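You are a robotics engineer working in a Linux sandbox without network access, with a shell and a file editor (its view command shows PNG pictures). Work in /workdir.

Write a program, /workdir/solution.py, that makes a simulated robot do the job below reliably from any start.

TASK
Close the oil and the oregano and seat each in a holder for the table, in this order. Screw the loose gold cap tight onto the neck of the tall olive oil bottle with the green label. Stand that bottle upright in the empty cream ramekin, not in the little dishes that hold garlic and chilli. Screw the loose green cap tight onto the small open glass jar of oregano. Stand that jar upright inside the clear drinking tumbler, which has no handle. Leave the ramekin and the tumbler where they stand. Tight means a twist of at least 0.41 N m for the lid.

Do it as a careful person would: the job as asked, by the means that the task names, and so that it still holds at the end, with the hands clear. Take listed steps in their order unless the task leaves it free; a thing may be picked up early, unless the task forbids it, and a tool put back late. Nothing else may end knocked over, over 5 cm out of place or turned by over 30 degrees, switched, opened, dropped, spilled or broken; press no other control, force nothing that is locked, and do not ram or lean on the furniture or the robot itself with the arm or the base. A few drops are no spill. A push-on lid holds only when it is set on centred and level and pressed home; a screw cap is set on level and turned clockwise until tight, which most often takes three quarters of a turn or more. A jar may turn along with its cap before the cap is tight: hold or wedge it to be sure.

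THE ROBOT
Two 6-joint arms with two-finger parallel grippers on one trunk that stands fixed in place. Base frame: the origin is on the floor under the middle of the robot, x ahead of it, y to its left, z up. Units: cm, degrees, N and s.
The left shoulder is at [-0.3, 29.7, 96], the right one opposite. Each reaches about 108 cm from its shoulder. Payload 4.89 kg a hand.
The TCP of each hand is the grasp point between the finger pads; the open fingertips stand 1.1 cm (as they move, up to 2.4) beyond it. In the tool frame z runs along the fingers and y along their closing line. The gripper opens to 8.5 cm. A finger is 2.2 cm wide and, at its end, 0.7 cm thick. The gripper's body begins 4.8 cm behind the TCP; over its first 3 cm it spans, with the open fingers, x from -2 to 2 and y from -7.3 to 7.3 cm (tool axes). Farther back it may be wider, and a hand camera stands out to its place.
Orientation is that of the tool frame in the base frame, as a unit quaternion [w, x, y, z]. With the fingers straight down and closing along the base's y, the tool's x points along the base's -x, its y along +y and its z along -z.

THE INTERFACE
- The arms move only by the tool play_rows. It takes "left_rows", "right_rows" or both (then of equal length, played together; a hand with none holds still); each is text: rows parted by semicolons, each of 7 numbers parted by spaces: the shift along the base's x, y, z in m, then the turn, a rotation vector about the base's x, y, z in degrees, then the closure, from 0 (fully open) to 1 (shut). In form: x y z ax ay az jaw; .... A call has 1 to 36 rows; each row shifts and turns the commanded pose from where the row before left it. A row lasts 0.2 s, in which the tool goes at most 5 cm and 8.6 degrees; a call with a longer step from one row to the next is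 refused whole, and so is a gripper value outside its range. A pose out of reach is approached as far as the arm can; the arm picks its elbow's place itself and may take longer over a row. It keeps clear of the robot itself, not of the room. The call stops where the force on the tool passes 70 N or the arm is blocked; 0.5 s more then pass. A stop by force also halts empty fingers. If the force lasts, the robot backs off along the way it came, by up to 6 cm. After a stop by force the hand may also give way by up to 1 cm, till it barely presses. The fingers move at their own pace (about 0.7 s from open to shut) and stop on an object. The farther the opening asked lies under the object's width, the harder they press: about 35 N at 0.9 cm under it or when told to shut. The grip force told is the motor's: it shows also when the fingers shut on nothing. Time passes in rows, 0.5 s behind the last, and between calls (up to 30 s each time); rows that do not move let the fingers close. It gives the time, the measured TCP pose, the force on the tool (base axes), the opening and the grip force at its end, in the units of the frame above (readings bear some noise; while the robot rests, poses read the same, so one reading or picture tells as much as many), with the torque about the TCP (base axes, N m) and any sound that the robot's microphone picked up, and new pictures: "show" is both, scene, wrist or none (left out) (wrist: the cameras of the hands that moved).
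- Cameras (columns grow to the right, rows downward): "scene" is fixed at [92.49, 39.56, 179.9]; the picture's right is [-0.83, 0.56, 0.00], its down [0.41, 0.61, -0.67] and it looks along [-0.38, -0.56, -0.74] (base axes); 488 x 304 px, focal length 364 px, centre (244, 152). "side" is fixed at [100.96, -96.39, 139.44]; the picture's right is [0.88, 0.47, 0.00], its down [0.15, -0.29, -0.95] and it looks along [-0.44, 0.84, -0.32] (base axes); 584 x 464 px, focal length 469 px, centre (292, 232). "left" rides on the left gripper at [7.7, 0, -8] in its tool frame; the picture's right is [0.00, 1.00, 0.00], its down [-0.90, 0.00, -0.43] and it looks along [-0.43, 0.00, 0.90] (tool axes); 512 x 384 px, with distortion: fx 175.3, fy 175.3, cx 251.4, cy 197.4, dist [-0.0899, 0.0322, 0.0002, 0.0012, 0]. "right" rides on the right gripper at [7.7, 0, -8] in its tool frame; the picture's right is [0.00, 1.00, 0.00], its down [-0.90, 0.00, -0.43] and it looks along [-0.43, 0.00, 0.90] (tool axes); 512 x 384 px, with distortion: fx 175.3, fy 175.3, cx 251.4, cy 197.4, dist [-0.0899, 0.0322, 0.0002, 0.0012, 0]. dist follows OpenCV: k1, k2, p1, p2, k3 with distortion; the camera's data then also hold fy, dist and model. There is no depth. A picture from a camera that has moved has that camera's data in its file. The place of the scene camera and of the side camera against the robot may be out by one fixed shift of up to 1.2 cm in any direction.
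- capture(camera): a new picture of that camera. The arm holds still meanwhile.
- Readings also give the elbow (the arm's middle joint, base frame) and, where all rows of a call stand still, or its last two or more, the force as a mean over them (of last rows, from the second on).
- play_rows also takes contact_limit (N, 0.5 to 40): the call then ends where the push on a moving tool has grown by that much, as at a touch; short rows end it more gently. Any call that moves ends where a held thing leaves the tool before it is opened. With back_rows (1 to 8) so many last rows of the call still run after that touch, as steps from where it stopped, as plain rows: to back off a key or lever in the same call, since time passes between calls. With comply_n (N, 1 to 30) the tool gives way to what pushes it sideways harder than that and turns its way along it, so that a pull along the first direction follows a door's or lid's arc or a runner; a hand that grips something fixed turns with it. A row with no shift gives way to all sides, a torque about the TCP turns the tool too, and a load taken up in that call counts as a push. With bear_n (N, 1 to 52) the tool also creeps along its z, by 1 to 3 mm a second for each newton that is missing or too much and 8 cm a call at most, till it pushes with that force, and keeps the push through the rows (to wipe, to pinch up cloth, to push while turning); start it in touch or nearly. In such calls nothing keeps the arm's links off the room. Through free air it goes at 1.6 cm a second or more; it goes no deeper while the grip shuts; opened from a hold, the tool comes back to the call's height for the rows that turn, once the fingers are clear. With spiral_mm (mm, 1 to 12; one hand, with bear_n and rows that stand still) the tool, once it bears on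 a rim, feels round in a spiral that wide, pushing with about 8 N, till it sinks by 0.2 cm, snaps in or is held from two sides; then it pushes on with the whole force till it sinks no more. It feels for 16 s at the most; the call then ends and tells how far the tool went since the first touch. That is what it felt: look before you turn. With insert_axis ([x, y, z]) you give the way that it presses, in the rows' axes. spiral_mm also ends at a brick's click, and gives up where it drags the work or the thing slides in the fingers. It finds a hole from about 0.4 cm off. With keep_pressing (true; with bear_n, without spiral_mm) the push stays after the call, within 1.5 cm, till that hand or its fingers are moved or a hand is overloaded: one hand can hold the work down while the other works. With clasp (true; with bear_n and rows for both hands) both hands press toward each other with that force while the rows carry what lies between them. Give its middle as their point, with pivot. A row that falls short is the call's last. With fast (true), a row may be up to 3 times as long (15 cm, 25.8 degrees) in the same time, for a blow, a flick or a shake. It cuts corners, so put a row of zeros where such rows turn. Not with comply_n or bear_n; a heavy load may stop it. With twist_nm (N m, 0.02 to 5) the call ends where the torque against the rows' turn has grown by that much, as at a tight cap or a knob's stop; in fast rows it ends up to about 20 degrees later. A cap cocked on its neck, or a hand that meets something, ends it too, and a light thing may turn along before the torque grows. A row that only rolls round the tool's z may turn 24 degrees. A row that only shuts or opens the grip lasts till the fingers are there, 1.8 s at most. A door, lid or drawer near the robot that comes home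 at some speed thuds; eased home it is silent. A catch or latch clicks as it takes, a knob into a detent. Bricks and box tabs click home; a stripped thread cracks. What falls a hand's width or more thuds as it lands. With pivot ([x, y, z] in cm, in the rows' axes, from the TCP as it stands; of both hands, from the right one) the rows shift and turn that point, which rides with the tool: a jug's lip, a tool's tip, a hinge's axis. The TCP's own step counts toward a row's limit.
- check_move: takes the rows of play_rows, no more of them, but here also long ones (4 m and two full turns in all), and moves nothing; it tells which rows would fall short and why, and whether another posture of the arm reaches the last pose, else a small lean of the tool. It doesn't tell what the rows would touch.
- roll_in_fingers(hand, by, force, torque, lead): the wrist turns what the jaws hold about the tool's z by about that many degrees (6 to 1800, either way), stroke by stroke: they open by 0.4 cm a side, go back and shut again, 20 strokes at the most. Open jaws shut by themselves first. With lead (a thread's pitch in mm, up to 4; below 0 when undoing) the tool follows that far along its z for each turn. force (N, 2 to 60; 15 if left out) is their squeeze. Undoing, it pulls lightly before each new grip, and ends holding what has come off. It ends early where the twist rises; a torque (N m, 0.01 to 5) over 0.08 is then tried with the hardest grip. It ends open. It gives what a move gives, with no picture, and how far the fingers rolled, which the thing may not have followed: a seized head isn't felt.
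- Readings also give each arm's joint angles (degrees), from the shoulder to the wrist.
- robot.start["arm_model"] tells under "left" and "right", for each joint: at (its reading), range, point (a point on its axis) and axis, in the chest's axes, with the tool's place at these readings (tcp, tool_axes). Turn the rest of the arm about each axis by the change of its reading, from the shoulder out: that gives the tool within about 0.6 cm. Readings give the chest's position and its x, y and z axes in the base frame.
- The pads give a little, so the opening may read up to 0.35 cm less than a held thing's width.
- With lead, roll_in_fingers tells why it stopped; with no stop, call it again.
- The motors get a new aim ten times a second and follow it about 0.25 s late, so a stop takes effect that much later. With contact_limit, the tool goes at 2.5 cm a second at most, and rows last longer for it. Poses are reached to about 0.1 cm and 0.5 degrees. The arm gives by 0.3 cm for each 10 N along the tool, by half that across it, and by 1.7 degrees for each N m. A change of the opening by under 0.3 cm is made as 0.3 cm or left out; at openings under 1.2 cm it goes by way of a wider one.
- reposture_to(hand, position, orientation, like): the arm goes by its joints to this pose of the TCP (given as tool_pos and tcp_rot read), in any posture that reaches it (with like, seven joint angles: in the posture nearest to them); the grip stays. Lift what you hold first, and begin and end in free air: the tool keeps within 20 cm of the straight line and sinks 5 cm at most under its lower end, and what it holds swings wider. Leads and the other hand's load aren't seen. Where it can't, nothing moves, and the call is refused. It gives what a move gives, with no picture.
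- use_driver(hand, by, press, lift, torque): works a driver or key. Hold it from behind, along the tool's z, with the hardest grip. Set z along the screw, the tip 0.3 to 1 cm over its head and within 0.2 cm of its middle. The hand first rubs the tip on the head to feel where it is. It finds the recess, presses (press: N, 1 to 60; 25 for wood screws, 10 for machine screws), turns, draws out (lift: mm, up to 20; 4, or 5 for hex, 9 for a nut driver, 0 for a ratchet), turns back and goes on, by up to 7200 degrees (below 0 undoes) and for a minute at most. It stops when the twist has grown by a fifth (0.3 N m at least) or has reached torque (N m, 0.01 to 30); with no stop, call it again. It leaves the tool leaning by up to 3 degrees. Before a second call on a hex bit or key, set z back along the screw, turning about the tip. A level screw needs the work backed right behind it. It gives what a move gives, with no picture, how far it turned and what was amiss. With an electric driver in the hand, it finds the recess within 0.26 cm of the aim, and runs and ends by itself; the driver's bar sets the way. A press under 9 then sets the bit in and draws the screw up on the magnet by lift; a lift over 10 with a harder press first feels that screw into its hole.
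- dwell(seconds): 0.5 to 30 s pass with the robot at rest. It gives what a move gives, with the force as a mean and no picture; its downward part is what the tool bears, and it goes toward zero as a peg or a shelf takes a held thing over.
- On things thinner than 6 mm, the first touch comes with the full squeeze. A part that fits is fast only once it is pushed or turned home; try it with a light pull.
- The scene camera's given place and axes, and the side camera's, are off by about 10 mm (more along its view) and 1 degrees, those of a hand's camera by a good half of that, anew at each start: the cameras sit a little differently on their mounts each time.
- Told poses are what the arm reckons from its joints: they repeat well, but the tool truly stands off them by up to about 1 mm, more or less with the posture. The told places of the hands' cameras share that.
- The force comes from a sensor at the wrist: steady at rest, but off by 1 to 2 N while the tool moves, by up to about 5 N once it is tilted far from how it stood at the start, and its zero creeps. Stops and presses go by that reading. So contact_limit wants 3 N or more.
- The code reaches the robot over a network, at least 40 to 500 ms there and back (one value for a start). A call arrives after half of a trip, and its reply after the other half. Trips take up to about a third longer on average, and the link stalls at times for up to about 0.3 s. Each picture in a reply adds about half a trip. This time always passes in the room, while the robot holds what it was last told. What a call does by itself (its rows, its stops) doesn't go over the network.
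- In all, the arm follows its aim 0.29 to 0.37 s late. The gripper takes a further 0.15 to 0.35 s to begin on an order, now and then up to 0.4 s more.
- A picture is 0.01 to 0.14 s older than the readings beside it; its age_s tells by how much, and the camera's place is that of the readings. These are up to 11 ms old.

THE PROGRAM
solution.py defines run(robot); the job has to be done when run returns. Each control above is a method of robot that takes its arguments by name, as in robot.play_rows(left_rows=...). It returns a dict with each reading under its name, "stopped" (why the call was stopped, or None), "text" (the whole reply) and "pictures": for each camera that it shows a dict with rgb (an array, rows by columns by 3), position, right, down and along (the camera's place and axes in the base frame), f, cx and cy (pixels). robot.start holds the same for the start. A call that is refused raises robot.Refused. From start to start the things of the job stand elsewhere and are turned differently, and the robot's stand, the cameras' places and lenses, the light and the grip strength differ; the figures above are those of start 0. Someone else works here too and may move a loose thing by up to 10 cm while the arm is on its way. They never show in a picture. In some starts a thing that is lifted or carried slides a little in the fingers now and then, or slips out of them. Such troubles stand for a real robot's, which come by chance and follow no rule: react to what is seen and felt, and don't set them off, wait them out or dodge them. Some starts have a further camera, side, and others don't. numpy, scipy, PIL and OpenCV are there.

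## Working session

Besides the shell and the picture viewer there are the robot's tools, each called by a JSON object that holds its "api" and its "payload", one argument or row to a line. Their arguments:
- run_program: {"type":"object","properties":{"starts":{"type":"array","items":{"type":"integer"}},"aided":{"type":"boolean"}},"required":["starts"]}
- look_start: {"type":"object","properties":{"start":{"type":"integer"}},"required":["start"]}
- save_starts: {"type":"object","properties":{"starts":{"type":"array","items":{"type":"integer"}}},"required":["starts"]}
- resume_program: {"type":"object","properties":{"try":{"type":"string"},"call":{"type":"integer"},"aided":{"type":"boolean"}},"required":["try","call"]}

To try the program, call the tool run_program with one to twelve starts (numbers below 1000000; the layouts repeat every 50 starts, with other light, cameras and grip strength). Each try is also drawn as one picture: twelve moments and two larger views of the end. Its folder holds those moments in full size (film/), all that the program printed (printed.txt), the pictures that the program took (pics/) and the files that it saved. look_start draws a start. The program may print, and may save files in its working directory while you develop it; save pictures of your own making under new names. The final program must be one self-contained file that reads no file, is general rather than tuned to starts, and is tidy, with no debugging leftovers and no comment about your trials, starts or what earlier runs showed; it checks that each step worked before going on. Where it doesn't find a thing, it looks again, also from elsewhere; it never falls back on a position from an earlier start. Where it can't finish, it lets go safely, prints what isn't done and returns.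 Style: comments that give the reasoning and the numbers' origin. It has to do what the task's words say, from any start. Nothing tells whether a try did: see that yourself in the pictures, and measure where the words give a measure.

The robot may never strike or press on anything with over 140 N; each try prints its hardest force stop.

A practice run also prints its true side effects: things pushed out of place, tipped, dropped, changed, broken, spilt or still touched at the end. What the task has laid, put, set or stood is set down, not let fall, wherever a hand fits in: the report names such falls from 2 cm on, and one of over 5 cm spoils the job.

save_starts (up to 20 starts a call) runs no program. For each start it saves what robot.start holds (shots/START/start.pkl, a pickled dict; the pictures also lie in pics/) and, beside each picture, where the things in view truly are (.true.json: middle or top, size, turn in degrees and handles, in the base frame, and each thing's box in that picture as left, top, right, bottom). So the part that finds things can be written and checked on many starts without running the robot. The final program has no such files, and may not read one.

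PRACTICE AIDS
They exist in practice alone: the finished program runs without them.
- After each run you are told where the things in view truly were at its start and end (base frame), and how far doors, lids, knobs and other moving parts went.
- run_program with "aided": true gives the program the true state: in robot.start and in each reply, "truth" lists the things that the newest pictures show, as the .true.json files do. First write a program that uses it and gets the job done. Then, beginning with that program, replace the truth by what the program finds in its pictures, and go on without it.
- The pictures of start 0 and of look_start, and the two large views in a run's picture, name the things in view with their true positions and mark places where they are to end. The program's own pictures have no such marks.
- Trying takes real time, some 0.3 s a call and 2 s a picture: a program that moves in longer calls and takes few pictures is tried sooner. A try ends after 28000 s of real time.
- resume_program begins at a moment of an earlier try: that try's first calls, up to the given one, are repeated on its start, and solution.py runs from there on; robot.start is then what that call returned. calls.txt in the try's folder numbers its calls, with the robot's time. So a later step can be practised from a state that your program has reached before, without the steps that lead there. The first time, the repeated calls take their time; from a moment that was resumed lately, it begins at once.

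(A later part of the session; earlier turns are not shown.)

```bash
cd /workdir && cat src/p6_eyes.py dev/harness.py dev/exp_head.py dev/exp3.py
```

```text
# ---------------------------------------------------------------- finding things

FLAT = np.eye(3)[:2]  # the ways in which a standing thing can be elsewhere


class Eyes:
    """Finds the things with the hand cameras and keeps their poses up to date."""

    # Position, yaw and lean for the left hand, mirrored for the right: higher than the bottle,
    # and so that each part of the counter is seen from several sides.
    SURVEY = [((46, 15, 126), -10, 35), ((64, 15, 126), -35, 15), ((70, 24, 126), 0, 5),
              ((66, 32, 125), 50, 8), ((64, 45, 125), -60, 15), ((47, 45, 123), 10, 40)]
    SURE = 0.42  # true outlines score 0.5 to 0.8 from near by, chance ones up to 0.3
    ASTRAY = 13.0  # how far from its place a thing is sought that someone may have moved

    def __init__(self, rig, planner, things):
        self.rig, self.planner, self.things = rig, planner, things
        self.speckle, self.rounds = Speckle(), 0

    def look(self, hand):
        view = self.rig.capture(hand)
        self.speckle.correct([view])
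        return view

    def candidates(self, thing, views, grid, taken):
        """The likeliest poses on a grid, the best first: merit, score of the outline alone, pose."""
        shape, feet = thing.shape, grid.reshape(-1, 3)
        for foot, radius in taken:
            feet = feet[np.linalg.norm(feet[:, :2] - foot[:2], axis=1) > radius + shape.radius - 2]
        turns = [turn(UP * yaw) for yaw in ((0, 30, 60) if shape.square else (0,))]
        scores = np.array([shape.score(views, feet, axes, 1.4) for axes in turns])
        best, found = scores.max(0), []
        # A small, plain outline has many chance rivals, which only the colour rules out.
        for _ in range(12 if thing.name.endswith("cap") else 4):
            i = best.argmax()
            score, pose = shape.fit(views, (feet[i], turns[scores[:, i].argmax()]), FLAT, 0.6, 20 * shape.square)
            found.append((score - 0.4 * wrong_colour(thing.name, views, pose[0]), score, pose))
            best[np.linalg.norm(feet - feet[i], axis=1) < 3] = -1
        return sorted(found, key=lambda entry: -entry[0])

    def _sweep(self):
        """Pictures of the whole counter from both hands; each round stands a little elsewhere."""
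        rig, views = self.rig, []
        if rig.joints(LEFT)[4] < 0:
            rig.reposture(LEFT, (np.array([44.0, 40.0, 132.0]), top_frame(0)), Arm.ABOVE)
        change = (0, 1, -1)[self.rounds % 3]
        self.rounds += 1
        for (x, y, z), yaw, lean in self.SURVEY:
            goals = {hand: (np.array([x - 3.0 * abs(change), side * y, z]), top_frame(side * yaw + 15 * change, lean))
                     for hand, side in ((LEFT, 1), (RIGHT, -1))}
            rig.move_both(goals)
            views += [rig.capture(LEFT), rig.capture(RIGHT)]
        rig.move_both({LEFT: (np.array([44.0, 40.0, 132.0]), top_frame(0)), RIGHT: REST[RIGHT]})
        rig.reposture(LEFT, REST[LEFT], Arm.SIDE)
        return views

    def survey(self):
        """Find all loose things anew. Both hands are empty and high when it starts."""
        views = self._sweep()
        self.speckle.start(views)
        edge = self.planner.edge = self.speckle.front_edge(views)
        taken = [(t.foot, t.shape.radius) for t in self.things.values() if not t.loose]
        doubtful = []
        # The things with the clearest outlines come first, and their places are then taken.
        for thing in [t for t in self.things.values() if t.loose]:
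            grid = ground_grid((edge + thing.shape.radius, edge + 40), (-62, 62), 0.5)
            found = self.candidates(thing, views, grid, taken)
            thing.put(found[0][2])
            taken.append((thing.foot, thing.shape.radius))
            if thing.name == "bottle":
                for view in views:
                    view.hide(thing.shape, thing.pose)
            if thing.name == "ramekin":
                others = [pose[0] for _, score, pose in found[1:] if score > 0.45]
                self.planner.dishes = [foot for foot in others if dist(foot, thing.foot) > 9]
            rivals = [pose for merit, _, pose in found[:3] if merit > found[0][0] - 0.1]
            if found[0][0] < 0.5 or len(rivals) > 1:
                doubtful.append((thing, rivals))
        for thing, rivals in doubtful:
            self.settle(thing, rivals)

    def settle(self, thing, rivals):
        """Find out by close looks at which of these poses the thing stands."""
        hand = LEFT if thing.shape.square else RIGHT
        for pose in rivals:
            thing.put(pose)
            with contextlib.suppress(Trouble):
                self.locate(thing, hand)
                self.rest(hand)
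                return
        raise Trouble(f"the {thing.name} is not found")

    def rest(self, hand):
        if dist(self.rig.pose(hand)[0], REST[hand][0]) > 1:
            self.planner.travel(hand, [REST[hand]])

    def viewpoints(self, hand, target, subjects, aside, near):
        """Poses that look at a point, from `aside` of the arm's own direction and from `near` on."""
        planner = self.planner
        yaw = self.rig.arms[hand].easy_yaw(target) + aside
        frame, tilts = (side_frame, (15, 30, 45)) if hand == LEFT else (top_frame, (15, 30, 45, 60, 0))
        options = sorted(itertools.product((0, 5, 10, 17, 25), (0, -20, 20, -40, 40, -70, 70), range(len(tilts))),
                         key=lambda o: o[0] + abs(o[1]) / 4 + 2 * o[2])
        gauge = planner.gauge(hand)
        cylinders, other_arm = planner.cylinders(hand, subjects), self.rig.spheres(OTHER[hand])

        def margin(pose):
            camera = pose[0] + pose[1] @ [7.7, 0, -8]
            sight = np.c_[np.linspace(camera, target + 3 * unit(camera - target), 12), np.linspace(0, 1.5, 12)]
            room = planner.margin(hand, [pose], gauge, planner.HEADROOM) - 1
            # A view that is partly blocked is a last resort.
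            return room if planner.gaps(sight, cylinders, other_arm).min() > 0 else min(room, 1.0)
        return roomy((backed((target, frame(yaw + turned, tilts[tilt])), near + farther)
                      for farther, turned, tilt in options), margin)

    def look_at(self, hand, target, subjects, asides=(-35, 35), near=14.0):
        views = []
        for aside in asides:
            self.planner.travel(hand, self.viewpoints(hand, target, subjects, aside, near))
            views.append(self.look(hand))
        return views

    def seek(self, thing, views):
        """Look for a loose thing round its last place; returns how far off it is, or None."""
        x, y, _ = thing.foot
        grid = ground_grid((x - self.ASTRAY, x + self.ASTRAY), (y - self.ASTRAY, y + self.ASTRAY), 0.35)
        taken = [(t.foot, t.shape.radius) for t in self.things.values() if t is not thing and not t.hand]
        merit, _, pose = self.candidates(thing, views, grid, taken)[0]
        if merit < self.SURE:
            return None
        off = dist(pose[0], thing.foot)
        thing.put(pose)
        return off

    def locate(self, thing, hand):
        """Look closely at a standing thing, from more sides if need be, and follow it if it has moved."""
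        for asides in ((-35, 35), (0, -70, 70), (-20, 20)):
            views = self.look_at(hand, thing.at(thing.shape.height / 2), [thing], asides)
            off = self.seek(thing, views)
            if off is not None and off < 5:
                return views
        raise Trouble(f"the {thing.name} is not where it was seen")

    def confirm(self, thing, views, reach=0.6):
        """Whether the views show a standing thing at its place; if so, the place is refined."""
        _, pose = thing.shape.fit(views, thing.pose, FLAT, reach, 10 * thing.shape.square)
        if thing.shape.score(views[-1:], *pose)[0] < 0.75 * self.SURE:
            return False
        thing.put(pose)
        return True

    def sees_round(self, holder, views):
        """Whether the views show a filled holder at its place: its front scores 0.7, by chance up to 0.45."""
        return holder.shape.front().fit(views, holder.pose, FLAT, 1.0)[0] > 0.55


# ======================= development harness =======================
import pickle, sys, time, traceback
_LOG = open('log.txt', 'w'); _T = {}; _SHOTS = []; _RIG = [None]; _JOB = [None]
np.set_printoptions(precision=2, suppress=True, linewidth=200)
def log(*a):
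    print(f"{_RIG[0].state['clock']:6.1f}" if _RIG[0] else '', *a, file=_LOG, flush=True)
def _name(t):
    if t['name'] == 'lid': return 'gold cap' if min(t['size'][:2]) < 3.6 else 'green cap'
    return {'olive oil bottle': 'bottle', 'spice jar': 'jar'}.get(t['name'], t['name'])
_call = Rig.call; _N = [0]
def _c(self, control, **k):
    _RIG[0] = self; rep = _call(self, control, **k); _N[0] += 1
    for t in rep.get('truth') or []:
        n = _name(t)
        if n in SHAPES:
            held = _JOB[0] and n in _JOB[0].things and _JOB[0].things[n].hand
            if n in _T and not held and (not _JOB[0] or n in _JOB[0].things) and not _T[n].get('held') and dist(_T[n]['centre'], t['centre']) > 1.0: log('  !! moved', n, _T[n]['centre'], '->', t['centre'], 'tilt', t['tilt'], 'calls', _T[n]['when'], _N[0])
            _T[n] = dict(t, when=_N[0], held=held)
    if _JOB[0]:
        for n, t in _JOB[0].things.items():
            if t.hand and n in _T: _T[n]['held'] = True
    if sys._getframe(3).f_code.co_name == 'caught': log('       side force', rep['right_force'])
    if rep['stopped'] and not (sys._getframe(3).f_code.co_name == 'lower' and 'force on the tool changed' in rep['stopped']): log('  call', _N[0], control, 'STOP', rep['stopped'][:110])
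    extra = [l for l in rep['text'].split('\n') if not l.startswith(('left_', 'right_', 'chest', 'clock', 'left joint', 'right joint', 'stopped', 'truth')) and l.strip()]
    if extra and control != 'capture': log('  call', _N[0], control, [e[:140] for e in extra])
    return rep
Rig.call = _c
_cap = Rig.capture
def _capture(self, hand):
    v = _cap(self, hand); v.number = len(_SHOTS)
    pic = {k: x for k, x in self.state['pictures'][hand].items() if k != 'rgb'}
    _SHOTS.append(dict(pic=pic, png=cv2.imencode('.png', v.rgb)[1], hand=hand, pose=v.pose, gap=v.gap, other=v.other_arm, call=_N[0], truth={n: t for n, t in _T.items() if t['when'] == _N[0]}))
    return v
Rig.capture = _capture
_sm = View.set_mount
def _set(self, e):
    _sm(self, e)
    if hasattr(self, 'number'): _SHOTS[self.number]['mount'] = e
View.set_mount = _set
def _err(name, pose, thing=None):
    t = _T.get(name)
    if not t: return ''
    if t['when'] < _N[0] - 1 and thing is not None and thing.hand: return ''
    h = SHAPES[name].height; c = pose[0] + pose[1][:, 2] * h / 2
    return f"err {c - t['centre']} tilt {slant(pose[1]):.1f}/{t['tilt']}" + (f" yaw {wrap(bearing(pose[1][:, 0]) - t['yaw'], 90):.0f}" if name == 'bottle' else '') + ('' if t['when'] >= _N[0] - 1 else ' (old)')
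_fit = Shape.fit; _F = [0, None]
def _f(self, views, *a, **k):
    r = _fit(self, views, *a, **k); _F[:] = r[0], [v.number for v in views]; return r
Shape.fit = _f
def _wrap(cls, name, quiet=False):
    f = getattr(cls, name)
    def g(self, *a, **k):
        things = [x for x in a if isinstance(x, Thing)]
        if not quiet: log('>', name, *[x.name if isinstance(x, Thing) else x for x in a if not isinstance(x, (list, Grip))], f'(call {_N[0]})')
        r = f(self, *a, **k)
        if name == 'roll': log('    rolled', r)
        if quiet:
            t = things[0]
            if name == 'candidates': log('   ', name, t.name, _F[1] if len(_F[1]) < 6 else 'survey', ' | '.join(f'{m:.2f} {s:.2f} {p[0][:2].round(1)}' for m, s, p in r[:2]), _err(t.name, r[0][2], t))
            elif name == 'aim': log('   ', name, _F[1], f'mouth score {_F[0]:.2f}', *[f'{t.name} {_err(t.name, t.pose, t)}' for t in things])
            else: log('   ', name, t.name, *([_F[1], f'score {_F[0]:.2f}'] if name in ('confirm', 'sees_round') else []), r if r is not None else '', t.foot, _err(t.name, t.pose, t), f'gap {_RIG[0].gap(t.hand):.2f}' if t.hand else '', f"F {_RIG[0].state[t.hand + '_force']} T {_RIG[0].state[t.hand + '_wrist_torque']}" if name in ('lower', 'carry', 'insert') else '')
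        return r
    setattr(cls, name, g)
for _n in ('candidates', 'confirm', 'sees_round'): _wrap(Eyes, _n, True)
for _n in ('shut_on', 'lower', 'carry', 'insert', 'caught'): _wrap(Hands, _n, True)
for _n in ('take', 'set_down', 'let_go', 'release'): _wrap(Hands, _n)
for _n in ('seat', 'tighten', 'roll', 'stand', 'check_stands'): _wrap(Job, _n)
_wrap(Eyes, 'survey')
_travel = Planner.travel
def _tr(self, hand, goals, *a, **k):
    goals, copy = itertools.tee(goals)
    try: return _travel(self, hand, goals, *a, **k)
    except Trouble as e:
        if 'no free way' in str(e):
            pickle.dump(dict(hand=hand, goals=list(itertools.islice(copy, 3)), edge=self.edge, dishes=self.dishes, start={k: v for k, v in self.rig.robot.start.items() if k != 'pictures'}, state={k: v for k, v in self.rig.state.items() if k != 'pictures'},
                things={n: dict(hand=t.hand, local=t.local, tight=t.tight, tiers=t.shape.tiers) for n, t in self.things.items()}), open(f'noway{_N[0]}.pkl', 'wb'))
        raise
Planner.travel = _tr
_print = print
def print(*a, **k):
    if 'file' in k: return _print(*a, **k)
    log('PRINT', *a); _print(*a)
def run(robot):
    t = time.process_time()
    try: _JOB[0] = Job(robot); _JOB[0].do()
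    except Exception: log(traceback.format_exc()); _print(traceback.format_exc()[-600:])
    log('cpu', round(time.process_time() - t), 'calls', _N[0], 'pics', len(_SHOTS))
    for n, t in _T.items(): log('truth', n, t['centre'], t['tilt'], t['foot_top_z'])
    pickle.dump(_SHOTS, open('shots.pkl', 'wb'))

np.set_printoptions(precision=2, suppress=True, linewidth=200)
def _name(t):
    if t['name'] == 'lid': return 'gold cap' if min(t['size'][:2]) < 3.6 else 'green cap'
    return {'olive oil bottle': 'bottle', 'spice jar': 'jar'}.get(t['name'], t['name'])
def tru(rig, cam='scene'):
    r = rig.call('capture', camera=cam)
    return {_name(t): t for t in r['truth']}
def extra(rep):
    return [l for l in rep['text'].split('\n') if not l.startswith(('left_', 'right_', 'chest', 'clock', 'left joint', 'right joint', 'stopped', 'truth')) and l.strip()]
def run(robot):
    rig = Rig(robot); rig.closure[RIGHT] = 1
    rig.call('capture', camera='scene')
    def show(tag):
        T = {_name(t): t for t in rig.state['truth']}; b = T.get('jar', {})
        print(tag, rig.state['clock'], 'tcp', rig.pose(RIGHT)[0], 'gap', rig.gap(RIGHT), 'grip', rig.state['right_gripper_force'], b.get('centre'), b.get('tilt'))
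    show('held')
    for i in range(14):
        s = rig.play({RIGHT: [rig.pose(RIGHT), shifted(rig.pose(RIGHT), UP * 1.0)]}); show(s and s[:60])
        if s: break
    rig.call('dwell', seconds=3); show('end')
```

```bash
cd /workdir && cat src/p7_job.py
```

```text
# ---------------------------------------------------------------- picking and placing

class Hands:
    """Takes things, carries them and sets them down."""

    LIFT = 0.9  # half of what the pads cover: carried this low, a thing that slides stays between them
    HOVER = 1.9  # the room left over a rim: more than a thing can slide and still be held

    def __init__(self, rig, planner, eyes, things):
        self.rig, self.planner, self.eyes, self.things = rig, planner, eyes, things

    def load(self, hand):
        return next((thing for thing in self.things.values() if thing.hand == hand), None)

    def holds(self, thing):
        return self.rig.gap(thing.hand) > thing.grip.width - 0.6

    def check_hold(self, thing):
        if not self.holds(thing):
            raise Trouble(f"the {thing.name} has slipped out")

    def make_way(self, hand):
        """Send the other hand to rest, unless it is holding something."""
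        if not self.load(OTHER[hand]):
            self.eyes.rest(OTHER[hand])

    def take(self, thing, grip, goal=None):
        """Grip a standing thing, in a way that also lets the hand hold it at `goal`."""
        rig, planner, eyes, hand = self.rig, self.planner, self.eyes, grip.hand
        self.make_way(hand)
        rig.set_gap(hand, grip.opening)
        for _ in range(3):
            views, seen_at = eyes.locate(thing, hand), thing.foot
            margin = planner.lane(thing, grip) if goal is None else planner.both_lanes(thing, grip, goal)
            start = planner.travel(hand, (backed(grasp, LANE) for grasp in roomy(planner.grasps(thing, grip), margin)))
            # It may have been moved while the hand was on its way.
            if eyes.confirm(thing, views + [eyes.look(hand)]):
                break
        else:
            raise Trouble(f"the {thing.name} does not stay at its place")
        start = shifted(start, thing.foot - seen_at)
        rig.place(hand, start)
        if rig.feel(hand, backed(start, -LANE), 6, step=0.5):
            rig.move(hand, start, step=1.5)
            raise Trouble(f"the {hand} hand met something on its way to the {thing.name}")
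        rig.place(hand, backed(start, -LANE))
        self.shut_on(thing, grip)

    def shut_on(self, thing, grip):
        """Shut the fingers on the thing and check its width."""
        hand, thing.grip = grip.hand, grip
        gap = self.rig.set_gap(hand, 0)
        tcp, frame = self.rig.pose(hand)
        # The pads push it to their middle.
        closing = unit(frame[:, 1] * [1, 1, 0])
        thing.put(shifted(thing.pose, closing * (closing @ (tcp - thing.foot))), hand)
        # The reading is good to 0.1; the bottle's body, 6 degrees askew, is 0.3 wider.
        if abs(gap - grip.width) > 0.4:
            self.release(thing)
            raise Trouble(f"the fingers closed to {gap:.1f} cm on the {thing.name}")

    def release(self, thing, height=0.0):
        """Leave a thing that stands at this height over the counter; the fingers draw straight back."""
        rig, hand, (foot, axes) = self.rig, thing.hand, thing.pose
        thing.put((above(foot, height), righting(axes) @ axes))
        tool = rig.pose(hand)
        # The bottle may hang by its cap, and would then go along with a finger. So the hand
        # first hands over the weight (0.2 press with 13 N), and opens on its way further down.
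        if thing.grip is HOIST["bottle"]:
            rig.move(hand, shifted(tool, -0.2 * UP), step=0.2)
            tool = shifted(tool, -1.2 * UP)
        rig.set_gap(hand, thing.grip.opening)
        rig.move(hand, tool, backed(tool, LANE), step=1.5)

    def carry(self, thing, places, height, lift=LIFT, into=None, other_arm=None):
        """Bring a held thing to `height` over the first of the places where it can be let go."""
        rig, planner, hand = self.rig, self.planner, thing.hand
        if thing.foot[2] < COUNTER + lift - 0.2:
            rig.move(hand, shifted(rig.pose(hand), above(thing.foot, lift) - thing.foot), step=1.2)
        self.check_hold(thing)
        gauge = planner.gauge(hand, [thing, into], thing.grip.opening, other_arm)

        def options():
            for foot in places:
                # The right hand turns no more than it must; the left one ends with its wrist free.
                first = 0 if hand == RIGHT else rig.arms[LEFT].easy_yaw(foot) - bearing(rig.pose(LEFT)[1][:, 2])
                yield from (thing.tool_for(foot, first + yaw) for yaw in sorted(range(-180, 180, 15), key=abs))

        def margin(pose):
            return planner.margin(hand, [pose, shifted(pose, UP * height), backed(pose, LANE)], gauge)
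        # A bottle that slides down onto the counter takes its 6 N off the hand, and must not be dragged on.
        limit = 4.5 if thing.grip is HOLD["bottle"] else None
        planner.travel(hand, (shifted(pose, UP * height) for pose in roomy(options(), margin)), 2.5, limit)
        self.check_hold(thing)

    def lower(self, thing, foot):
        """Let a held thing down toward `foot` till it touches; returns how high over it that was."""
        rig, hand = self.rig, thing.hand
        rig.place(hand, thing.tool_for(np.r_[foot[:2], thing.foot[2]]))
        rig.feel(hand, thing.tool_for(foot - 2 * UP), 4)  # a light thing may have slid up by over 1
        self.check_hold(thing)
        return thing.foot[2] - foot[2]

    def set_down(self, thing, places):
        """Carry a held thing to one of these places on the counter and leave it there."""
        self.carry(thing, places, self.HOVER if thing.foot[2] > COUNTER + 2 else self.LIFT)
        if self.lower(thing, above(thing.foot, 0)) > self.HOVER + 0.3:
            raise Trouble(f"the {thing.name} met something above the counter")
        self.release(thing)

    def caught(self, cap):
        """Whether the held cap is over the held neck: then, and only then, a push aside meets force.

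        Of the 0.7 from side to side, 0.25 is play, and the two arms resist the rest with about 5 N.
        """
        rig, forces = self.rig, []
        middle, across = shifted(rig.pose(RIGHT), 0.1 * UP), rig.pose(LEFT)[1][:, 1]
        for side in (-0.35, 0.35):
            rig.move(RIGHT, shifted(middle, side * across), step=0.4)
            forces.append(across @ rig.state["right_force"])
        rig.move(RIGHT, middle, step=0.4)
        return forces[0] - forces[1] > 2.5

    def insert(self, thing, foot, into, is_in):
        """Let a held thing down from over a rim to its seat at `foot`; `is_in` tells whether it got past the rim."""
        rig, hand = self.rig, thing.hand
        hover = rig.pose(hand)
        self.lower(thing, foot)
        if is_in():
            return
        # The ramekin leaves 0.3 of play and a cap less: feel round on the rim. The tumbler would tip.
        if into.name != "tumbler":
            rig.play({hand: [rig.pose(hand)] * 4}, bear_n=9, spiral_mm=6, insert_axis=[0, 0, -1])
            self.check_hold(thing)
            # A search that ends in the seat may end leaning on its side.
            rig.move(hand, thing.tool_for(np.r_[foot[:2], thing.foot[2]]), step=0.4)
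            if is_in():
                return
        rig.move(hand, hover, step=0.8)
        raise Trouble(f"the {thing.name} stopped on the rim of the {into.name}")

    def let_go(self):
        """Set down whatever the hands hold, and take them clear."""
        for hand in (RIGHT, LEFT):
            thing = self.load(hand)
            if thing and not self.holds(thing):
                thing.put((above(thing.foot, 0), np.eye(3)))
            elif thing and thing.foot[2] < COUNTER + self.LIFT + 0.3:
                self.lower(thing, above(thing.foot, 0))
                self.release(thing)
            elif thing:
                self.set_down(thing, self.planner.spots(thing, thing.foot))
            self.eyes.rest(hand)


# ---------------------------------------------------------------- the job

class Job:
    """The four steps, each of which can be taken up again after trouble."""

    TWIST = 0.55  # N m: a third more than the 0.41 asked for, as the wrist's reading is off by 0.05
    SEATED, HOME = 0.7, 0.35  # a cap's top over the mouth: as it rests on the thread, and when tight
    HALF_THREAD = 135  # degrees: a cap that jams before half of its three quarters of a turn is cocked
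    FLOORS = {"ramekin": 0.8, "tumbler": 1.2}  # how high over the counter a holder's floor lies
    ATTEMPTS = 6  # for each step

    def __init__(self, robot):
        self.rig = Rig(robot)
        self.things = {name: Thing(name, self.rig) for name in SHAPES}
        self.planner = Planner(self.rig, self.things)
        self.eyes = Eyes(self.rig, self.planner, self.things)
        self.hands = Hands(self.rig, self.planner, self.eyes, self.things)
        self.sets = [[self.things[name] for name in names]
                     for names in (("bottle", "gold cap", "ramekin"), ("jar", "green cap", "tumbler"))]

    # ------------------------------------------------------------ making room

    def screwing_poses(self, vessel):
        """Upright tool poses on the cap of a vessel, those nearest the hand's present yaw first."""
        now = bearing(-self.rig.pose(RIGHT)[1][:, 0])
        tcp = vessel.at(vessel.mouth + self.SEATED + 0.6)  # the pads cover all but 0.2 of the cap
        return [(tcp, top_frame(now + yaw)) for yaw in sorted(range(-180, 180, 15), key=abs)]

    def screwing_margin(self, vessel, left_arm):
        """A margin for those poses: the wrist swings 35 degrees either way, and the cap comes from above."""
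        # On the jar the hands are only 1 apart, which will do, as both are exactly where they are told.
        gauge = self.planner.gauge(RIGHT, [vessel], 5.5, left_arm - [0, 0, 0, 0.9])
        return lambda pose: self.planner.margin(
            RIGHT, [shifted(pose, 3 * UP)] + [(pose[0], turn(UP * a) @ pose[1]) for a in (0, -35, 35)], gauge)

    def vice(self, vessel, cap):
        """The margin of the left hand's grip on the vessel, and that arm's bulk at the grip and before it."""
        arm = self.rig.arms[LEFT]
        lane = self.planner.lane(vessel, HOLD[vessel.name], [cap], self.planner.at_rest(RIGHT))
        hold = next(roomy(self.planner.grasps(vessel, HOLD[vessel.name]), lane), None)
        if hold is None:
            return BLOCKED, None, None
        joints = arm.solve(hold)
        return lane(hold), arm.spheres(joints, HOLD[vessel.name].width), arm.spheres(
            arm.solve(backed(hold, LANE), joints), OPEN)

    def working_room(self, vessel, cap, foot):
        """The margin with which both hands could close the vessel if it stood at `foot`."""
        planner, arms, stood = self.planner, self.rig.arms, vessel.pose
        if arms[RIGHT].solve((above(foot, vessel.mouth + 6), top_frame(20))) is None:
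            return BLOCKED
        if dist(foot, vessel.foot) > 0.1:
            vessel.put((foot, turn(UP * arms[LEFT].easy_yaw(foot))))  # on its way it can be turned to suit
        room, left_arm, _ = self.vice(vessel, cap)
        if room >= TIGHT:
            room = min(room, best_margin(self.screwing_poses(vessel), self.screwing_margin(vessel, left_arm)))
        if room >= TIGHT:
            lane = planner.lane(cap, MOVE[cap.name], [], planner.at_rest(LEFT))
            room = min(room, best_margin(planner.grasps(cap, MOVE[cap.name]), lane))
        vessel.put(stood)
        return room

    def bring(self, vessel, cap):
        """See that the vessel stands where both hands have room to work on it."""
        if self.working_room(vessel, cap, vessel.foot) >= 1.0:
            return
        spot = next(roomy(self.planner.spots(vessel, vessel.foot), lambda foot: self.working_room(vessel, cap, foot)), None)
        if spot is None:
            raise Trouble(f"there is no room to work on the {vessel.name}")
        self.hands.take(vessel, MOVE[vessel.name], spot)
        self.hands.set_down(vessel, [spot])

    def fetch(self, cap, vessel):
        """Take the cap, which often lies where the left arm will be, and rest it on the counter aside of that."""
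        self.hands.take(cap, MOVE[cap.name], vessel.at(vessel.mouth))
        _, holding, coming = self.vice(vessel, cap)
        if holding is None:
            raise Trouble(f"there is no room to hold the {vessel.name}")
        self.hands.carry(cap, [cap.foot] + self.planner.spots(cap, cap.foot), Hands.LIFT,
                         other_arm=np.vstack([holding, coming]) + [0, 0, 0, 1])
        self.hands.lower(cap, above(cap.foot, 0))

    # ------------------------------------------------------------ closing

    def note_cap(self, vessel, cap, on):
        """Keep book: on its vessel the cap is part of that one's outline, and no thing of its own."""
        vessel.shape = SHAPES[vessel.name]
        if on:
            vessel.shape = vessel.shape.capped(cap.shape, vessel.mouth + self.HOME)
            self.things.pop(cap.name)
        else:
            self.things[cap.name] = cap

    def seat(self, cap, vessel):
        """Set the held cap on the mouth of the held vessel, and leave it there with the hand open."""
        hands, depth = self.hands, cap.shape.height - self.SEATED
        hands.carry(cap, [vessel.at(vessel.mouth - depth)], depth + hands.HOVER, into=vessel)
        # The height would not tell: rim and seat are 1.2 apart, and a cap may slide as far in the fingers.
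        hands.insert(cap, vessel.at(vessel.mouth - depth), vessel, lambda: hands.caught(cap))
        # Let go, the cap levels itself on the thread.
        self.rig.set_gap(RIGHT, cap.grip.width + 1.2)
        self.note_cap(vessel, cap, on=True)

    def roll(self, by, torque):
        """Turn the cap stroke by stroke; returns by how much, and whether the twist rose to `torque`."""
        reply = self.rig.call("roll_in_fingers", hand=RIGHT, by=by, force=20, torque=torque, lead=math.copysign(3, by))
        self.rig.closure[RIGHT] = 1 - self.rig.gap(RIGHT) / OPEN
        return abs(reply["fingers rolled"]), "torque" in (reply["stopped"] or "")

    def tighten(self, cap, vessel):
        """Screw the seated cap on, and try it with a pull. One that did not take ends in the hand again."""
        rig = self.rig
        pose = next(roomy(self.screwing_poses(vessel), self.screwing_margin(vessel, rig.spheres(LEFT))), None)
        if pose is None:
            raise Trouble(f"there is no room to turn the {cap.name}")
        if dist(rig.pose(RIGHT)[0], pose[0]) > 1.5 or np.linalg.norm(turn_between(rig.pose(RIGHT)[1], pose[1])) > 4:
            rig.set_gap(RIGHT, cap.grip.opening)
            rig.move(RIGHT, backed(rig.pose(RIGHT), 3.5), step=1.5)
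            self.planner.travel(RIGHT, [shifted(pose, 3 * UP)], step=2.5)
        rig.place(RIGHT, pose)

        rolled, stopped = self.roll(720, self.TWIST)
        tight = stopped and rolled >= self.HALF_THREAD
        if stopped and not tight:
            self.roll(-rolled - 90, 1.5 * self.TWIST)
        if rig.set_gap(RIGHT, 0) < cap.grip.width - 0.6:
            self.note_cap(vessel, cap, on=False)
            raise Trouble(f"the {cap.name} has fallen off")
        cap.put((vessel.at(vessel.mouth + self.SEATED - cap.shape.height), np.eye(3)), RIGHT)
        # The arms give 0.4 under 8 N, so a cap that holds stops this pull halfway.
        if rig.feel(RIGHT, shifted(rig.pose(RIGHT), 1.2 * UP), 8, step=0.12):
            vessel.tight = tight
            rig.set_gap(RIGHT, cap.grip.opening)
        else:
            self.note_cap(vessel, cap, on=False)
        rig.move(RIGHT, shifted(rig.pose(RIGHT), 3 * UP), step=1.5)

    def close(self, vessel, cap):
        if cap.name in self.things:
            self.bring(vessel, cap)
            self.fetch(cap, vessel)
        self.hands.take(vessel, HOLD[vessel.name])
        for _ in range(3):
            if cap.name in self.things:
                self.seat(cap, vessel)
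            self.tighten(cap, vessel)
            if vessel.tight:
                return
        raise Trouble(f"the {cap.name} does not come tight")

    # ------------------------------------------------------------ standing in the holders

    def stand(self, vessel, holder):
        """Stand the closed vessel in its holder."""
        hands, eyes = self.hands, self.eyes
        hand, floor, rim = HOIST[vessel.name].hand, self.FLOORS[holder.name], holder.shape.height
        eyes.rest(RIGHT)
        if hand == LEFT and dist(vessel.foot, holder.foot) > 25:
            # Across the counter the left hand cannot reach as high as the neck: bring the bottle near first.
            if not vessel.hand:
                hands.take(vessel, MOVE[vessel.name])
            hands.set_down(vessel, self.planner.spots(vessel, holder.foot))
        elif vessel.hand:
            hands.release(vessel)
        hands.make_way(hand)
        eyes.locate(holder, hand)
        hands.take(vessel, HOIST[vessel.name], above(holder.foot, floor))
        hands.carry(vessel, [above(holder.foot, floor)], rim - floor + hands.HOVER, rim + hands.HOVER, holder)
        # From above, the camera sees the rim round the load; the left one's view is blocked by its hand.
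        if hand == RIGHT and not eyes.confirm(holder, [eyes.look(RIGHT)]):
            raise Trouble(f"the {holder.name} is not under the {vessel.name}")
        hands.insert(vessel, above(holder.foot, floor), holder, lambda: vessel.foot[2] < COUNTER + (floor + rim) / 2)
        hands.release(vessel, floor)
        self.check_stands(vessel, holder)
        if vessel.loose:
            raise Trouble(f"the {vessel.name} is not seen upright in the {holder.name}")

    def check_stands(self, vessel, holder):
        """Look whether the vessel, closed and upright, stands in the holder, and note it if so."""
        hand = HOIST[vessel.name].hand
        views = self.eyes.look_at(hand, holder.at(vessel.shape.height / 2), [vessel, holder])
        # The vessel has at most 1.3 of play; beside the holder it would be 5 or more from its middle.
        vessel.put((above(holder.foot, self.FLOORS[holder.name]), vessel.pose[1]))
        if self.eyes.confirm(vessel, views, 1.6) and self.eyes.sees_round(holder, views):
            vessel.loose = holder.loose = False

    # ------------------------------------------------------------ the whole

    def undone(self):
        """The steps that remain, in their order."""
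        steps = []
        for vessel, cap, holder in self.sets:
            steps += [f"screwing the {cap.name} onto the {vessel.name}"] * (not vessel.tight)
            steps += [f"standing the {vessel.name} in the {holder.name}"] * vessel.loose
        return steps

    def work(self):
        """Do what remains, beginning with a fresh look at the counter."""
        if self.eyes.rounds:
            self.hands.let_go()
            for vessel, _, holder in self.sets:
                # One that was lost over its holder may well have landed in it.
                if vessel.tight and vessel.loose and dist(vessel.foot[:2], holder.foot[:2]) < holder.shape.radius:
                    self.check_stands(vessel, holder)
                    self.hands.let_go()
        if self.undone():
            self.eyes.survey()
        for vessel, cap, holder in self.sets:
            if not vessel.tight:
                self.close(vessel, cap)
            if vessel.loose:
                self.stand(vessel, holder)

    def do(self):
        failures = collections.Counter()
        while self.undone() and failures[self.undone()[0]] < self.ATTEMPTS:
            try:
                self.work()
            except Trouble as trouble:
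                failures[self.undone()[0]] += 1
                print(f"Trouble in {self.undone()[0]}: {trouble}.")
        for _ in range(2):
            try:
                self.hands.let_go()
                break
            except Trouble as trouble:
                print(f"Trouble in letting go: {trouble}.")
        undone = self.undone()
        print("Not done: " + "; ".join(undone) if undone else "Both are closed and stand in their holders.")


def run(robot):
    Job(robot).do()
```

```bash
cd /workdir && ls runs/015_start14 && cat runs/015_start14/log.txt | cut -c1-220 | head -120
```

```text
calls.txt
film
film.png
log.txt
pics
printed.txt
shots.pkl
solution.py
 > survey (call 0)
  23.9     candidates bottle survey 0.79 0.79 [63.9 14. ] | 0.42 0.42 [ 62.9 -56.5] err [0.06 0.02 0.  ] tilt 0.0/0 yaw -2
  23.9     candidates tumbler survey 0.65 0.65 [ 79.5 -28.4] | 0.27 0.27 [66.2 33.7] err [-0.08  0.1   0.  ] tilt 0.0/0
  23.9     candidates ramekin survey 0.82 0.82 [66.8 34.6] | 0.27 0.67 [ 94.8 -40. ] err [0.06 0.06 0.  ] tilt 0.0/0
  23.9     candidates green cap survey 0.82 0.82 [ 70.  -10.1] | 0.27 0.67 [68.2  5.1] err [ 0.03 -0.08  0.  ] tilt 0.0/0 (old)
  23.9     candidates gold cap survey 0.74 0.74 [68.1  5. ] | 0.33 0.33 [100.4  17.4] err [0.09 0.02 0.  ] tilt 0.0/0 (old)
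  23.9     candidates jar survey 0.42 0.42 [ 85.1 -18.3] | 0.32 0.32 [ 62.2 -55.6] err [ 0.23 -0.02  0.  ] tilt 0.0/0
  42.3     candidates jar [12, 13] 0.72 0.72 [ 84.9 -18.3] | 0.30 0.30 [ 88.  -14.9] err [0.02 0.01 0.  ] tilt 0.0/0
  46.0 > take bottle [ 68.3 -20.5  91.4] (call 25)
  54.4     candidates bottle [14, 15] 0.73 0.73 [63.6 14.3] | 0.46 0.46 [65.9 15.4] err [-0.24  0.32  0.  ] tilt 0.0/0 yaw 13
  56.7     confirm bottle [14, 15, 16] score 0.76 True [63.8  14.04 91.4 ] err [0.   0.04 0.  ] tilt 0.0/0 yaw 5  
  67.2 > release bottle (call 37)
  71.3 PRINT Trouble in screwing the gold cap onto the bottle: the fingers closed to 6.7 cm on the bottle.
  71.3 > let_go (call 39)
  74.4 > survey (call 40)
 102.8     candidates bottle survey 0.81 0.81 [63.9 13.9] | 0.42 0.42 [ 62.9 -56.8] err [ 0.1  -0.06  0.  ] tilt 0.0/0 yaw -2
 102.8     candidates tumbler survey 0.64 0.64 [ 79.6 -28.5] | 0.37 0.37 [65.7 33.2] err [-0.04  0.04  0.  ] tilt 0.0/0
 102.8     candidates ramekin survey 0.84 0.84 [66.7 34.5] | 0.26 0.66 [ 94.9 -40. ] err [0.04 0.02 0.  ] tilt 0.0/0
 102.8     candidates green cap survey 0.81 0.81 [ 70.1 -10. ] | 0.29 0.69 [68.1  5. ] err [ 0.09 -0.04  0.  ] tilt 0.0/0 (old)
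 102.8     candidates gold cap survey 0.75 0.75 [68.1  5. ] | 0.31 0.31 [100.3  17.5] err [ 0.09 -0.02  0.  ] tilt 0.0/0 (old)
 102.8     candidates jar survey 0.39 0.39 [ 85.1 -18.4] | 0.32 0.32 [ 61.9 -55.9] err [ 0.23 -0.12  0.  ] tilt 0.0/0
 119.4     candidates jar [29, 30] 0.68 0.68 [ 84.9 -18.3] | 0.32 0.32 [ 88.  -14.9] err [0.04 0.04 0.  ] tilt 0.0/0
 123.0 > take bottle [ 68.3 -20.5  91.4] (call 66)
 131.3     candidates bottle [31, 32] 0.77 0.77 [63.8 14. ] | 0.43 0.43 [66.4 15.3] err [-0.01  0.02  0.  ] tilt 0.0/0 yaw 2
 133.7     confirm bottle [31, 32, 33] score 0.76 True [63.81 13.96 91.4 ] err [ 0.01 -0.04  0.  ] tilt 0.0/0 yaw 2  
 141.5     shut_on bottle  [63.81 13.96 91.4 ] err [-0.09 -0.04  0.  ] tilt 0.0/0 yaw 2 gap 6.16 
 141.5 > set_down bottle (call 76)
 166.8     carry bottle  [ 68.23 -20.42  92.3 ] err [ 0.01 -0.01  0.3 ] tilt 0.4/0 yaw 1 gap 6.12 F [-1.7, 1.1, -5.3] T [0.13, 0.03, -0.02]
 169.6     lower bottle 0.32015018967331343 [ 68.24 -20.45  91.72] err [-0.01  0.05  0.32] tilt 0.2/0 yaw 1 gap 6.12 F [-1.5, 1.3, -2.3] T [0.14, 0.03, -0.07]
 169.6 > release bottle (call 80)
 174.1 > take gold cap [ 68.24 -20.45 120.2 ] (call 82)
 187.3     candidates gold cap [34, 35] 0.85 0.85 [68.1  4.9] | -0.00 0.19 [58.8 -8.2] err [ 0.06 -0.07  0.  ] tilt 0.0/0
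 189.8     confirm gold cap [34, 35, 36] score 0.87 True [68.08  4.95 91.4 ] err [ 0.08 -0.05  0.  ] tilt 0.0/0  
 196.3     shut_on gold cap  [68.08  4.95 91.4 ] err [0.08 0.05 0.  ] tilt 0.0/0 gap 3.20 
 236.5     carry gold cap  [ 69.07 -32.51  92.25] err [-0.03  0.09 -0.25] tilt 0.3/0 gap 3.20 F [-0.8, 0.5, 0.3] T [-0.08, -0.12, 0.0]
 238.3     lower gold cap -0.2199609925303605 [ 69.1  -32.51  91.18] err [ 0.    0.09 -0.22] tilt 0.3/0 gap 3.20 F [-0.9, 0.6, 0.9] T [-0.09, -0.13, -0.01]
 238.3 > take bottle (call 96)
 246.7     candidates bottle [37, 38] 0.72 0.72 [ 68.3 -20.7] | 0.48 0.48 [ 63.3 -31.1] err [ 0.03 -0.16  0.  ] tilt 0.0/0 yaw 4
 249.6     confirm bottle [37, 38, 39] score 0.69 True [ 68.37 -20.66  91.4 ] err [ 0.07 -0.16  0.  ] tilt 0.0/0 yaw 2  
 260.5     shut_on bottle  [ 68.38 -20.64  91.4 ] err [ 0.18 -0.14  0.  ] tilt 0.0/0 yaw 2 gap 6.23 
 260.5 > seat gold cap bottle (call 108)
 267.2     carry gold cap  [ 68.33 -20.61 122.07] err [ 0.03  0.08 -0.23] tilt 0.2/0 gap 3.20 F [-0.7, 0.5, -0.4] T [-0.09, -0.11, -0.01]
 269.7     lower gold cap 1.0800129529581284 [ 68.37 -20.62 119.98] err [ 0.07  0.07 -0.22] tilt 0.2/0 gap 3.20 F [-0.4, 0.9, 1.1] T [-0.1, -0.11, 0.0]
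 271.1        side force [-0.6, 0.6, 0.0]
 272.6        side force [-0.3, 0.9, -0.5]
 273.9        side force [-0.6, 0.4, -0.7]
 273.9     caught gold cap False [ 68.33 -20.56 120.05] err [ 0.03  0.03 -0.25] tilt 0.2/0 gap 3.20 
 292.0   call 115 play_rows ['the right tool went since the first touch: [0.0, -0.56, 0.05]']
 294.8        side force [-2.8, 0.5, 4.2]
 296.4        side force [0.0, 4.9, 2.5]
 297.7        side force [0.6, 4.4, 1.5]
 297.7     caught gold cap True [ 68.4  -20.92 118.67] err [-0.01 -0.01 -0.23] tilt 0.5/1 gap 3.20 
 297.7     insert gold cap  [ 68.4  -20.92 118.67] err [-0.01 -0.01 -0.23] tilt 0.5/1 gap 3.20 F [0.6, 4.4, 1.5] T [0.25, -0.35, -0.04]
 300.2 > tighten gold cap bottle (call 120)
 302.9 > roll 720 0.55 (call 122)
 331.1   call 123 roll_in_fingers STOP the twist at the wrist rose to the torque asked for
 331.1   call 123 roll_in_fingers ['fingers rolled: 251.0', 'strokes: 4']
 331.1     rolled (251.0, True)
 334.6   call 125 play_rows STOP stopped in row 6 (right hand): the force on the tool changed by as much as was asked; the commanded pose now l
 338.0 > stand bottle ramekin (call 127)
 340.6 > set_down bottle (call 128)
 365.3     carry bottle  [75.66 26.04 92.31] err [ 0.2  -0.02  0.01] tilt 0.2/0 yaw 1 gap 6.16 F [-2.4, 3.1, -5.9] T [0.09, -0.08, -0.37]
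 369.6     lower bottle 0.030469600206984637 [75.75 26.17 91.43] err [ 0.2  -0.01  0.03] tilt 0.4/0 yaw 1 gap 6.16 F [-2.8, 3.7, -2.7] T [0.1, -0.04, -0.41]
 369.6 > release bottle (call 133)
 379.7     candidates ramekin [40, 41] 0.81 0.81 [66.7 34.4] | 0.40 0.40 [64.4 34.6] err [-0.05 -0.09  0.  ] tilt 0.0/0
 379.7 > take bottle [66.65 34.41 92.2 ] (call 139)
 388.3     candidates bottle [42, 43] 0.72 0.72 [75.6 26.1] | 0.38 0.38 [73.8 25.3] err [ 0.16 -0.1   0.  ] tilt 0.0/0 yaw 1
 391.3     confirm bottle [42, 43, 44] score 0.70 True [75.58 26.12 91.4 ] err [ 0.18 -0.08  0.  ] tilt 0.0/0 yaw -0  
 401.6     shut_on bottle  [75.58 26.11 91.4 ] err [0.18 0.01 0.  ] tilt 0.0/0 yaw -0 gap 2.69 
 406.1     carry bottle  [66.61 34.46 97.95] err [ 0.12 -0.04 -0.05] tilt 0.0/0 yaw -1 gap 2.69 F [-3.6, 3.5, -4.9] T [0.15, 0.13, -0.47]
 411.0     lower bottle 0.0023553954499675456 [66.77 34.4  92.2 ] err [0.13 0.02 0.  ] tilt 0.2/0 yaw -1 gap 2.69 F [-2.9, 3.0, -2.6] T [0.14, 0.0, -0.37]
 411.0     insert bottle  [66.77 34.4  92.2 ] err [0.13 0.02 0.  ] tilt 0.2/0 yaw -1 gap 2.69 F [-2.9, 3.0, -2.6] T [0.14, 0.0, -0.37]
 411.0 > release bottle 0.8 (call 154)
 418.4 > check_stands bottle ramekin (call 157)
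 422.9     confirm bottle [45, 46] score 0.65 True [66.65 34.47 92.2 ] err [ 0.05 -0.03  0.  ] tilt 0.0/0 yaw -2  
 422.9     sees_round ramekin [45, 46] score 0.80 True [66.65 34.41 91.4 ] err [-0.05  0.01  0.  ] tilt 0.0/0  
 422.9 > take green cap [ 84.94 -18.26 101.4 ] (call 161)
 434.0     candidates green cap [47, 48] 0.90 0.90 [ 70. -10.] | -0.13 0.19 [61.9 -1.3] err [ 0.02 -0.05  0.  ] tilt 0.0/0
 436.7     confirm green cap [47, 48, 49] score 0.91 True [ 70.02 -10.05  91.4 ] err [ 0.02 -0.05  0.  ] tilt 0.0/0  
 447.4     shut_on green cap  [ 70.02 -10.06  91.4 ] err [0.02 0.04 0.  ] tilt 0.0/0 gap 3.91 
 457.8     carry green cap  [ 66.38 -20.47  92.33] err [ 0.08  0.03 -0.07] tilt 0.1/0 gap 3.91 F [-1.1, 1.0, -0.5] T [-0.14, -0.17, -0.05]
 459.6     lower green cap -0.029986177460514796 [ 66.38 -20.49  91.37] err [-0.02  0.01 -0.03] tilt 0.1/0 gap 3.91 F [-0.4, 0.9, 1.0] T [-0.13, -0.07, -0.01]
 459.6 > take jar (call 177)
 467.3     candidates jar [50, 51] 0.53 0.53 [ 84.9 -18.2] | 0.28 0.28 [ 88.5 -21.2] err [0.05 0.07 0.  ] tilt 0.0/0
 469.6     confirm jar [50, 51, 52] score 0.50 True [ 84.93 -18.21  91.4 ] err [0.03 0.09 0.  ] tilt 0.0/0  
 479.2     shut_on jar  [ 84.92 -18.24  91.4 ] err [0.02 0.06 0.  ] tilt 0.0/0 gap 4.21 
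 479.2 > seat green cap jar (call 188)
 485.0     carry green cap  [ 84.9  -18.26 103.27] err [ 0.    0.04 -0.03] tilt 0.2/0 gap 3.91 F [-1.0, 0.5, 0.4] T [-0.07, -0.16, -0.01]
 488.3     lower green cap -0.07004807558809034 [ 84.9  -18.25 100.23] err [ 0.    0.05 -0.07] tilt 0.2/0 gap 3.91 F [-0.2, 0.6, 0.5] T [-0.03, -0.17, -0.01]
 489.6        side force [-1.1, -3.5, -0.9]
 491.1        side force [0.7, 2.2, -0.6]
 492.4        side force [-0.7, 0.1, 0.8]
 492.4     caught green cap True [ 84.93 -18.27 100.31] err [0.03 0.04 0.01] tilt 0.2/0 gap 3.91 
 492.4     insert green cap  [ 84.93 -18.27 100.31] err [0.03 0.04 0.01] tilt 0.2/0 gap 3.91 F [-0.7, 0.1, 0.8] T [0.0, -0.16, -0.01]
 494.1 > tighten green cap jar (call 195)
 503.2 > roll 720 0.55 (call 200)
 532.8   call 201 roll_in_fingers STOP the twist at the wrist rose to the torque asked for
 532.8   call 201 roll_in_fingers ['fingers rolled: 300.0', 'strokes: 4']
 532.8     rolled (300.0, True)
 537.0   call 203 play_rows STOP stopped in row 9 (right hand): the force on the tool changed by as much as was asked; the commanded pose now l
 540.2 > stand jar tumbler (call 205)
 544.7 > release jar (call 206)
 560.1     candidates tumbler [53, 54] 0.83 0.83 [ 79.5 -28.6] | 0.26 0.26 [ 86.2 -25.3] err [-0.09 -0.07  0.  ] tilt 0.0/0
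 560.1 > take jar [ 79.51 -28.57  92.6 ] (call 213)
 567.9     candidates jar [55, 56] 0.76 0.76 [ 84.8 -18.2] | 0.27 0.27 [ 87.6 -14.6] err [-0.01 -0.01  0.  ] tilt 0.0/0
 570.5     confirm jar [55, 56, 57] score 0.75 True [ 84.81 -18.23  91.4 ] err [ 0.01 -0.03  0.  ] tilt 0.0/0  
 580.0     shut_on jar  [ 84.81 -18.24  91.4 ] err [ 0.01 -0.04  0.  ] tilt 0.0/0 gap 3.89 
 582.5   call 225 play_rows STOP stopped in row 12 (right hand): the held thing left the tool; the commanded pose is now the measured one
 582.5 PRINT Trouble in standing the jar in the tumbler: the right hand was stopped: stopped in row 12 (right hand): the held thing left the tool; the commanded pose is now the measured one.
 582.5 > let_go (call 225)
 586.1 > survey (call 226)
 614.5     candidates tumbler survey 0.63 0.63 [ 79.7 -28.5] | 0.24 0.24 [89.7 40. ] err [0.08 0.02 0.  ] tilt 0.0/0
 614.5     candidates jar survey 0.28 0.28 [62.  37.7] | 0.27 0.27 [61.9 57.9] err [-11.75  52.72   2.8 ] tilt 0.0/90
 626.2     candidates jar [70, 71] 0.32 0.32 [75.  34.4] | 0.32 0.32 [68.2 41. ] err [ 1.29 49.4   2.8 ] tilt 0.0/90
 634.3     candidates jar [72, 73, 74] 0.35 0.35 [75.  32.1] | 0.33 0.33 [73.6 35.8] err [ 1.25 47.09  2.8 ] tilt 0.0/90
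 639.2     candidates jar [75, 76] 0.39 0.39 [72. 51.] | 0.31 0.31 [70.1 38.1] err [-1.69 66.02  2.8 ] tilt 0.0/90
 645.4     candidates jar [77, 78] 0.17 0.17 [55.5 44.2] | 0.15 0.15 [49.2 45.4] err [-18.16  59.22   2.8 ] tilt 0.0/90
 653.0     candidates jar [79, 80, 81] 0.26 0.26 [50.3 45.5] | 0.24 0.24 [54.1 45.1] err [-23.39  60.48   2.8 ] tilt 0.0/90
 657.9     candidates jar [82, 83] 0.28 0.28 [49.8 44.9] | 0.19 0.19 [53.5 44.3] err [-23.88  59.92   2.8 ] tilt 0.0/90
 662.0     candidates jar [84, 85] 0.27 0.27 [53.3 39.3] | 0.24 0.24 [68.2 39.9] err [-20.41  54.25   2.8 ] tilt 0.0/90
```

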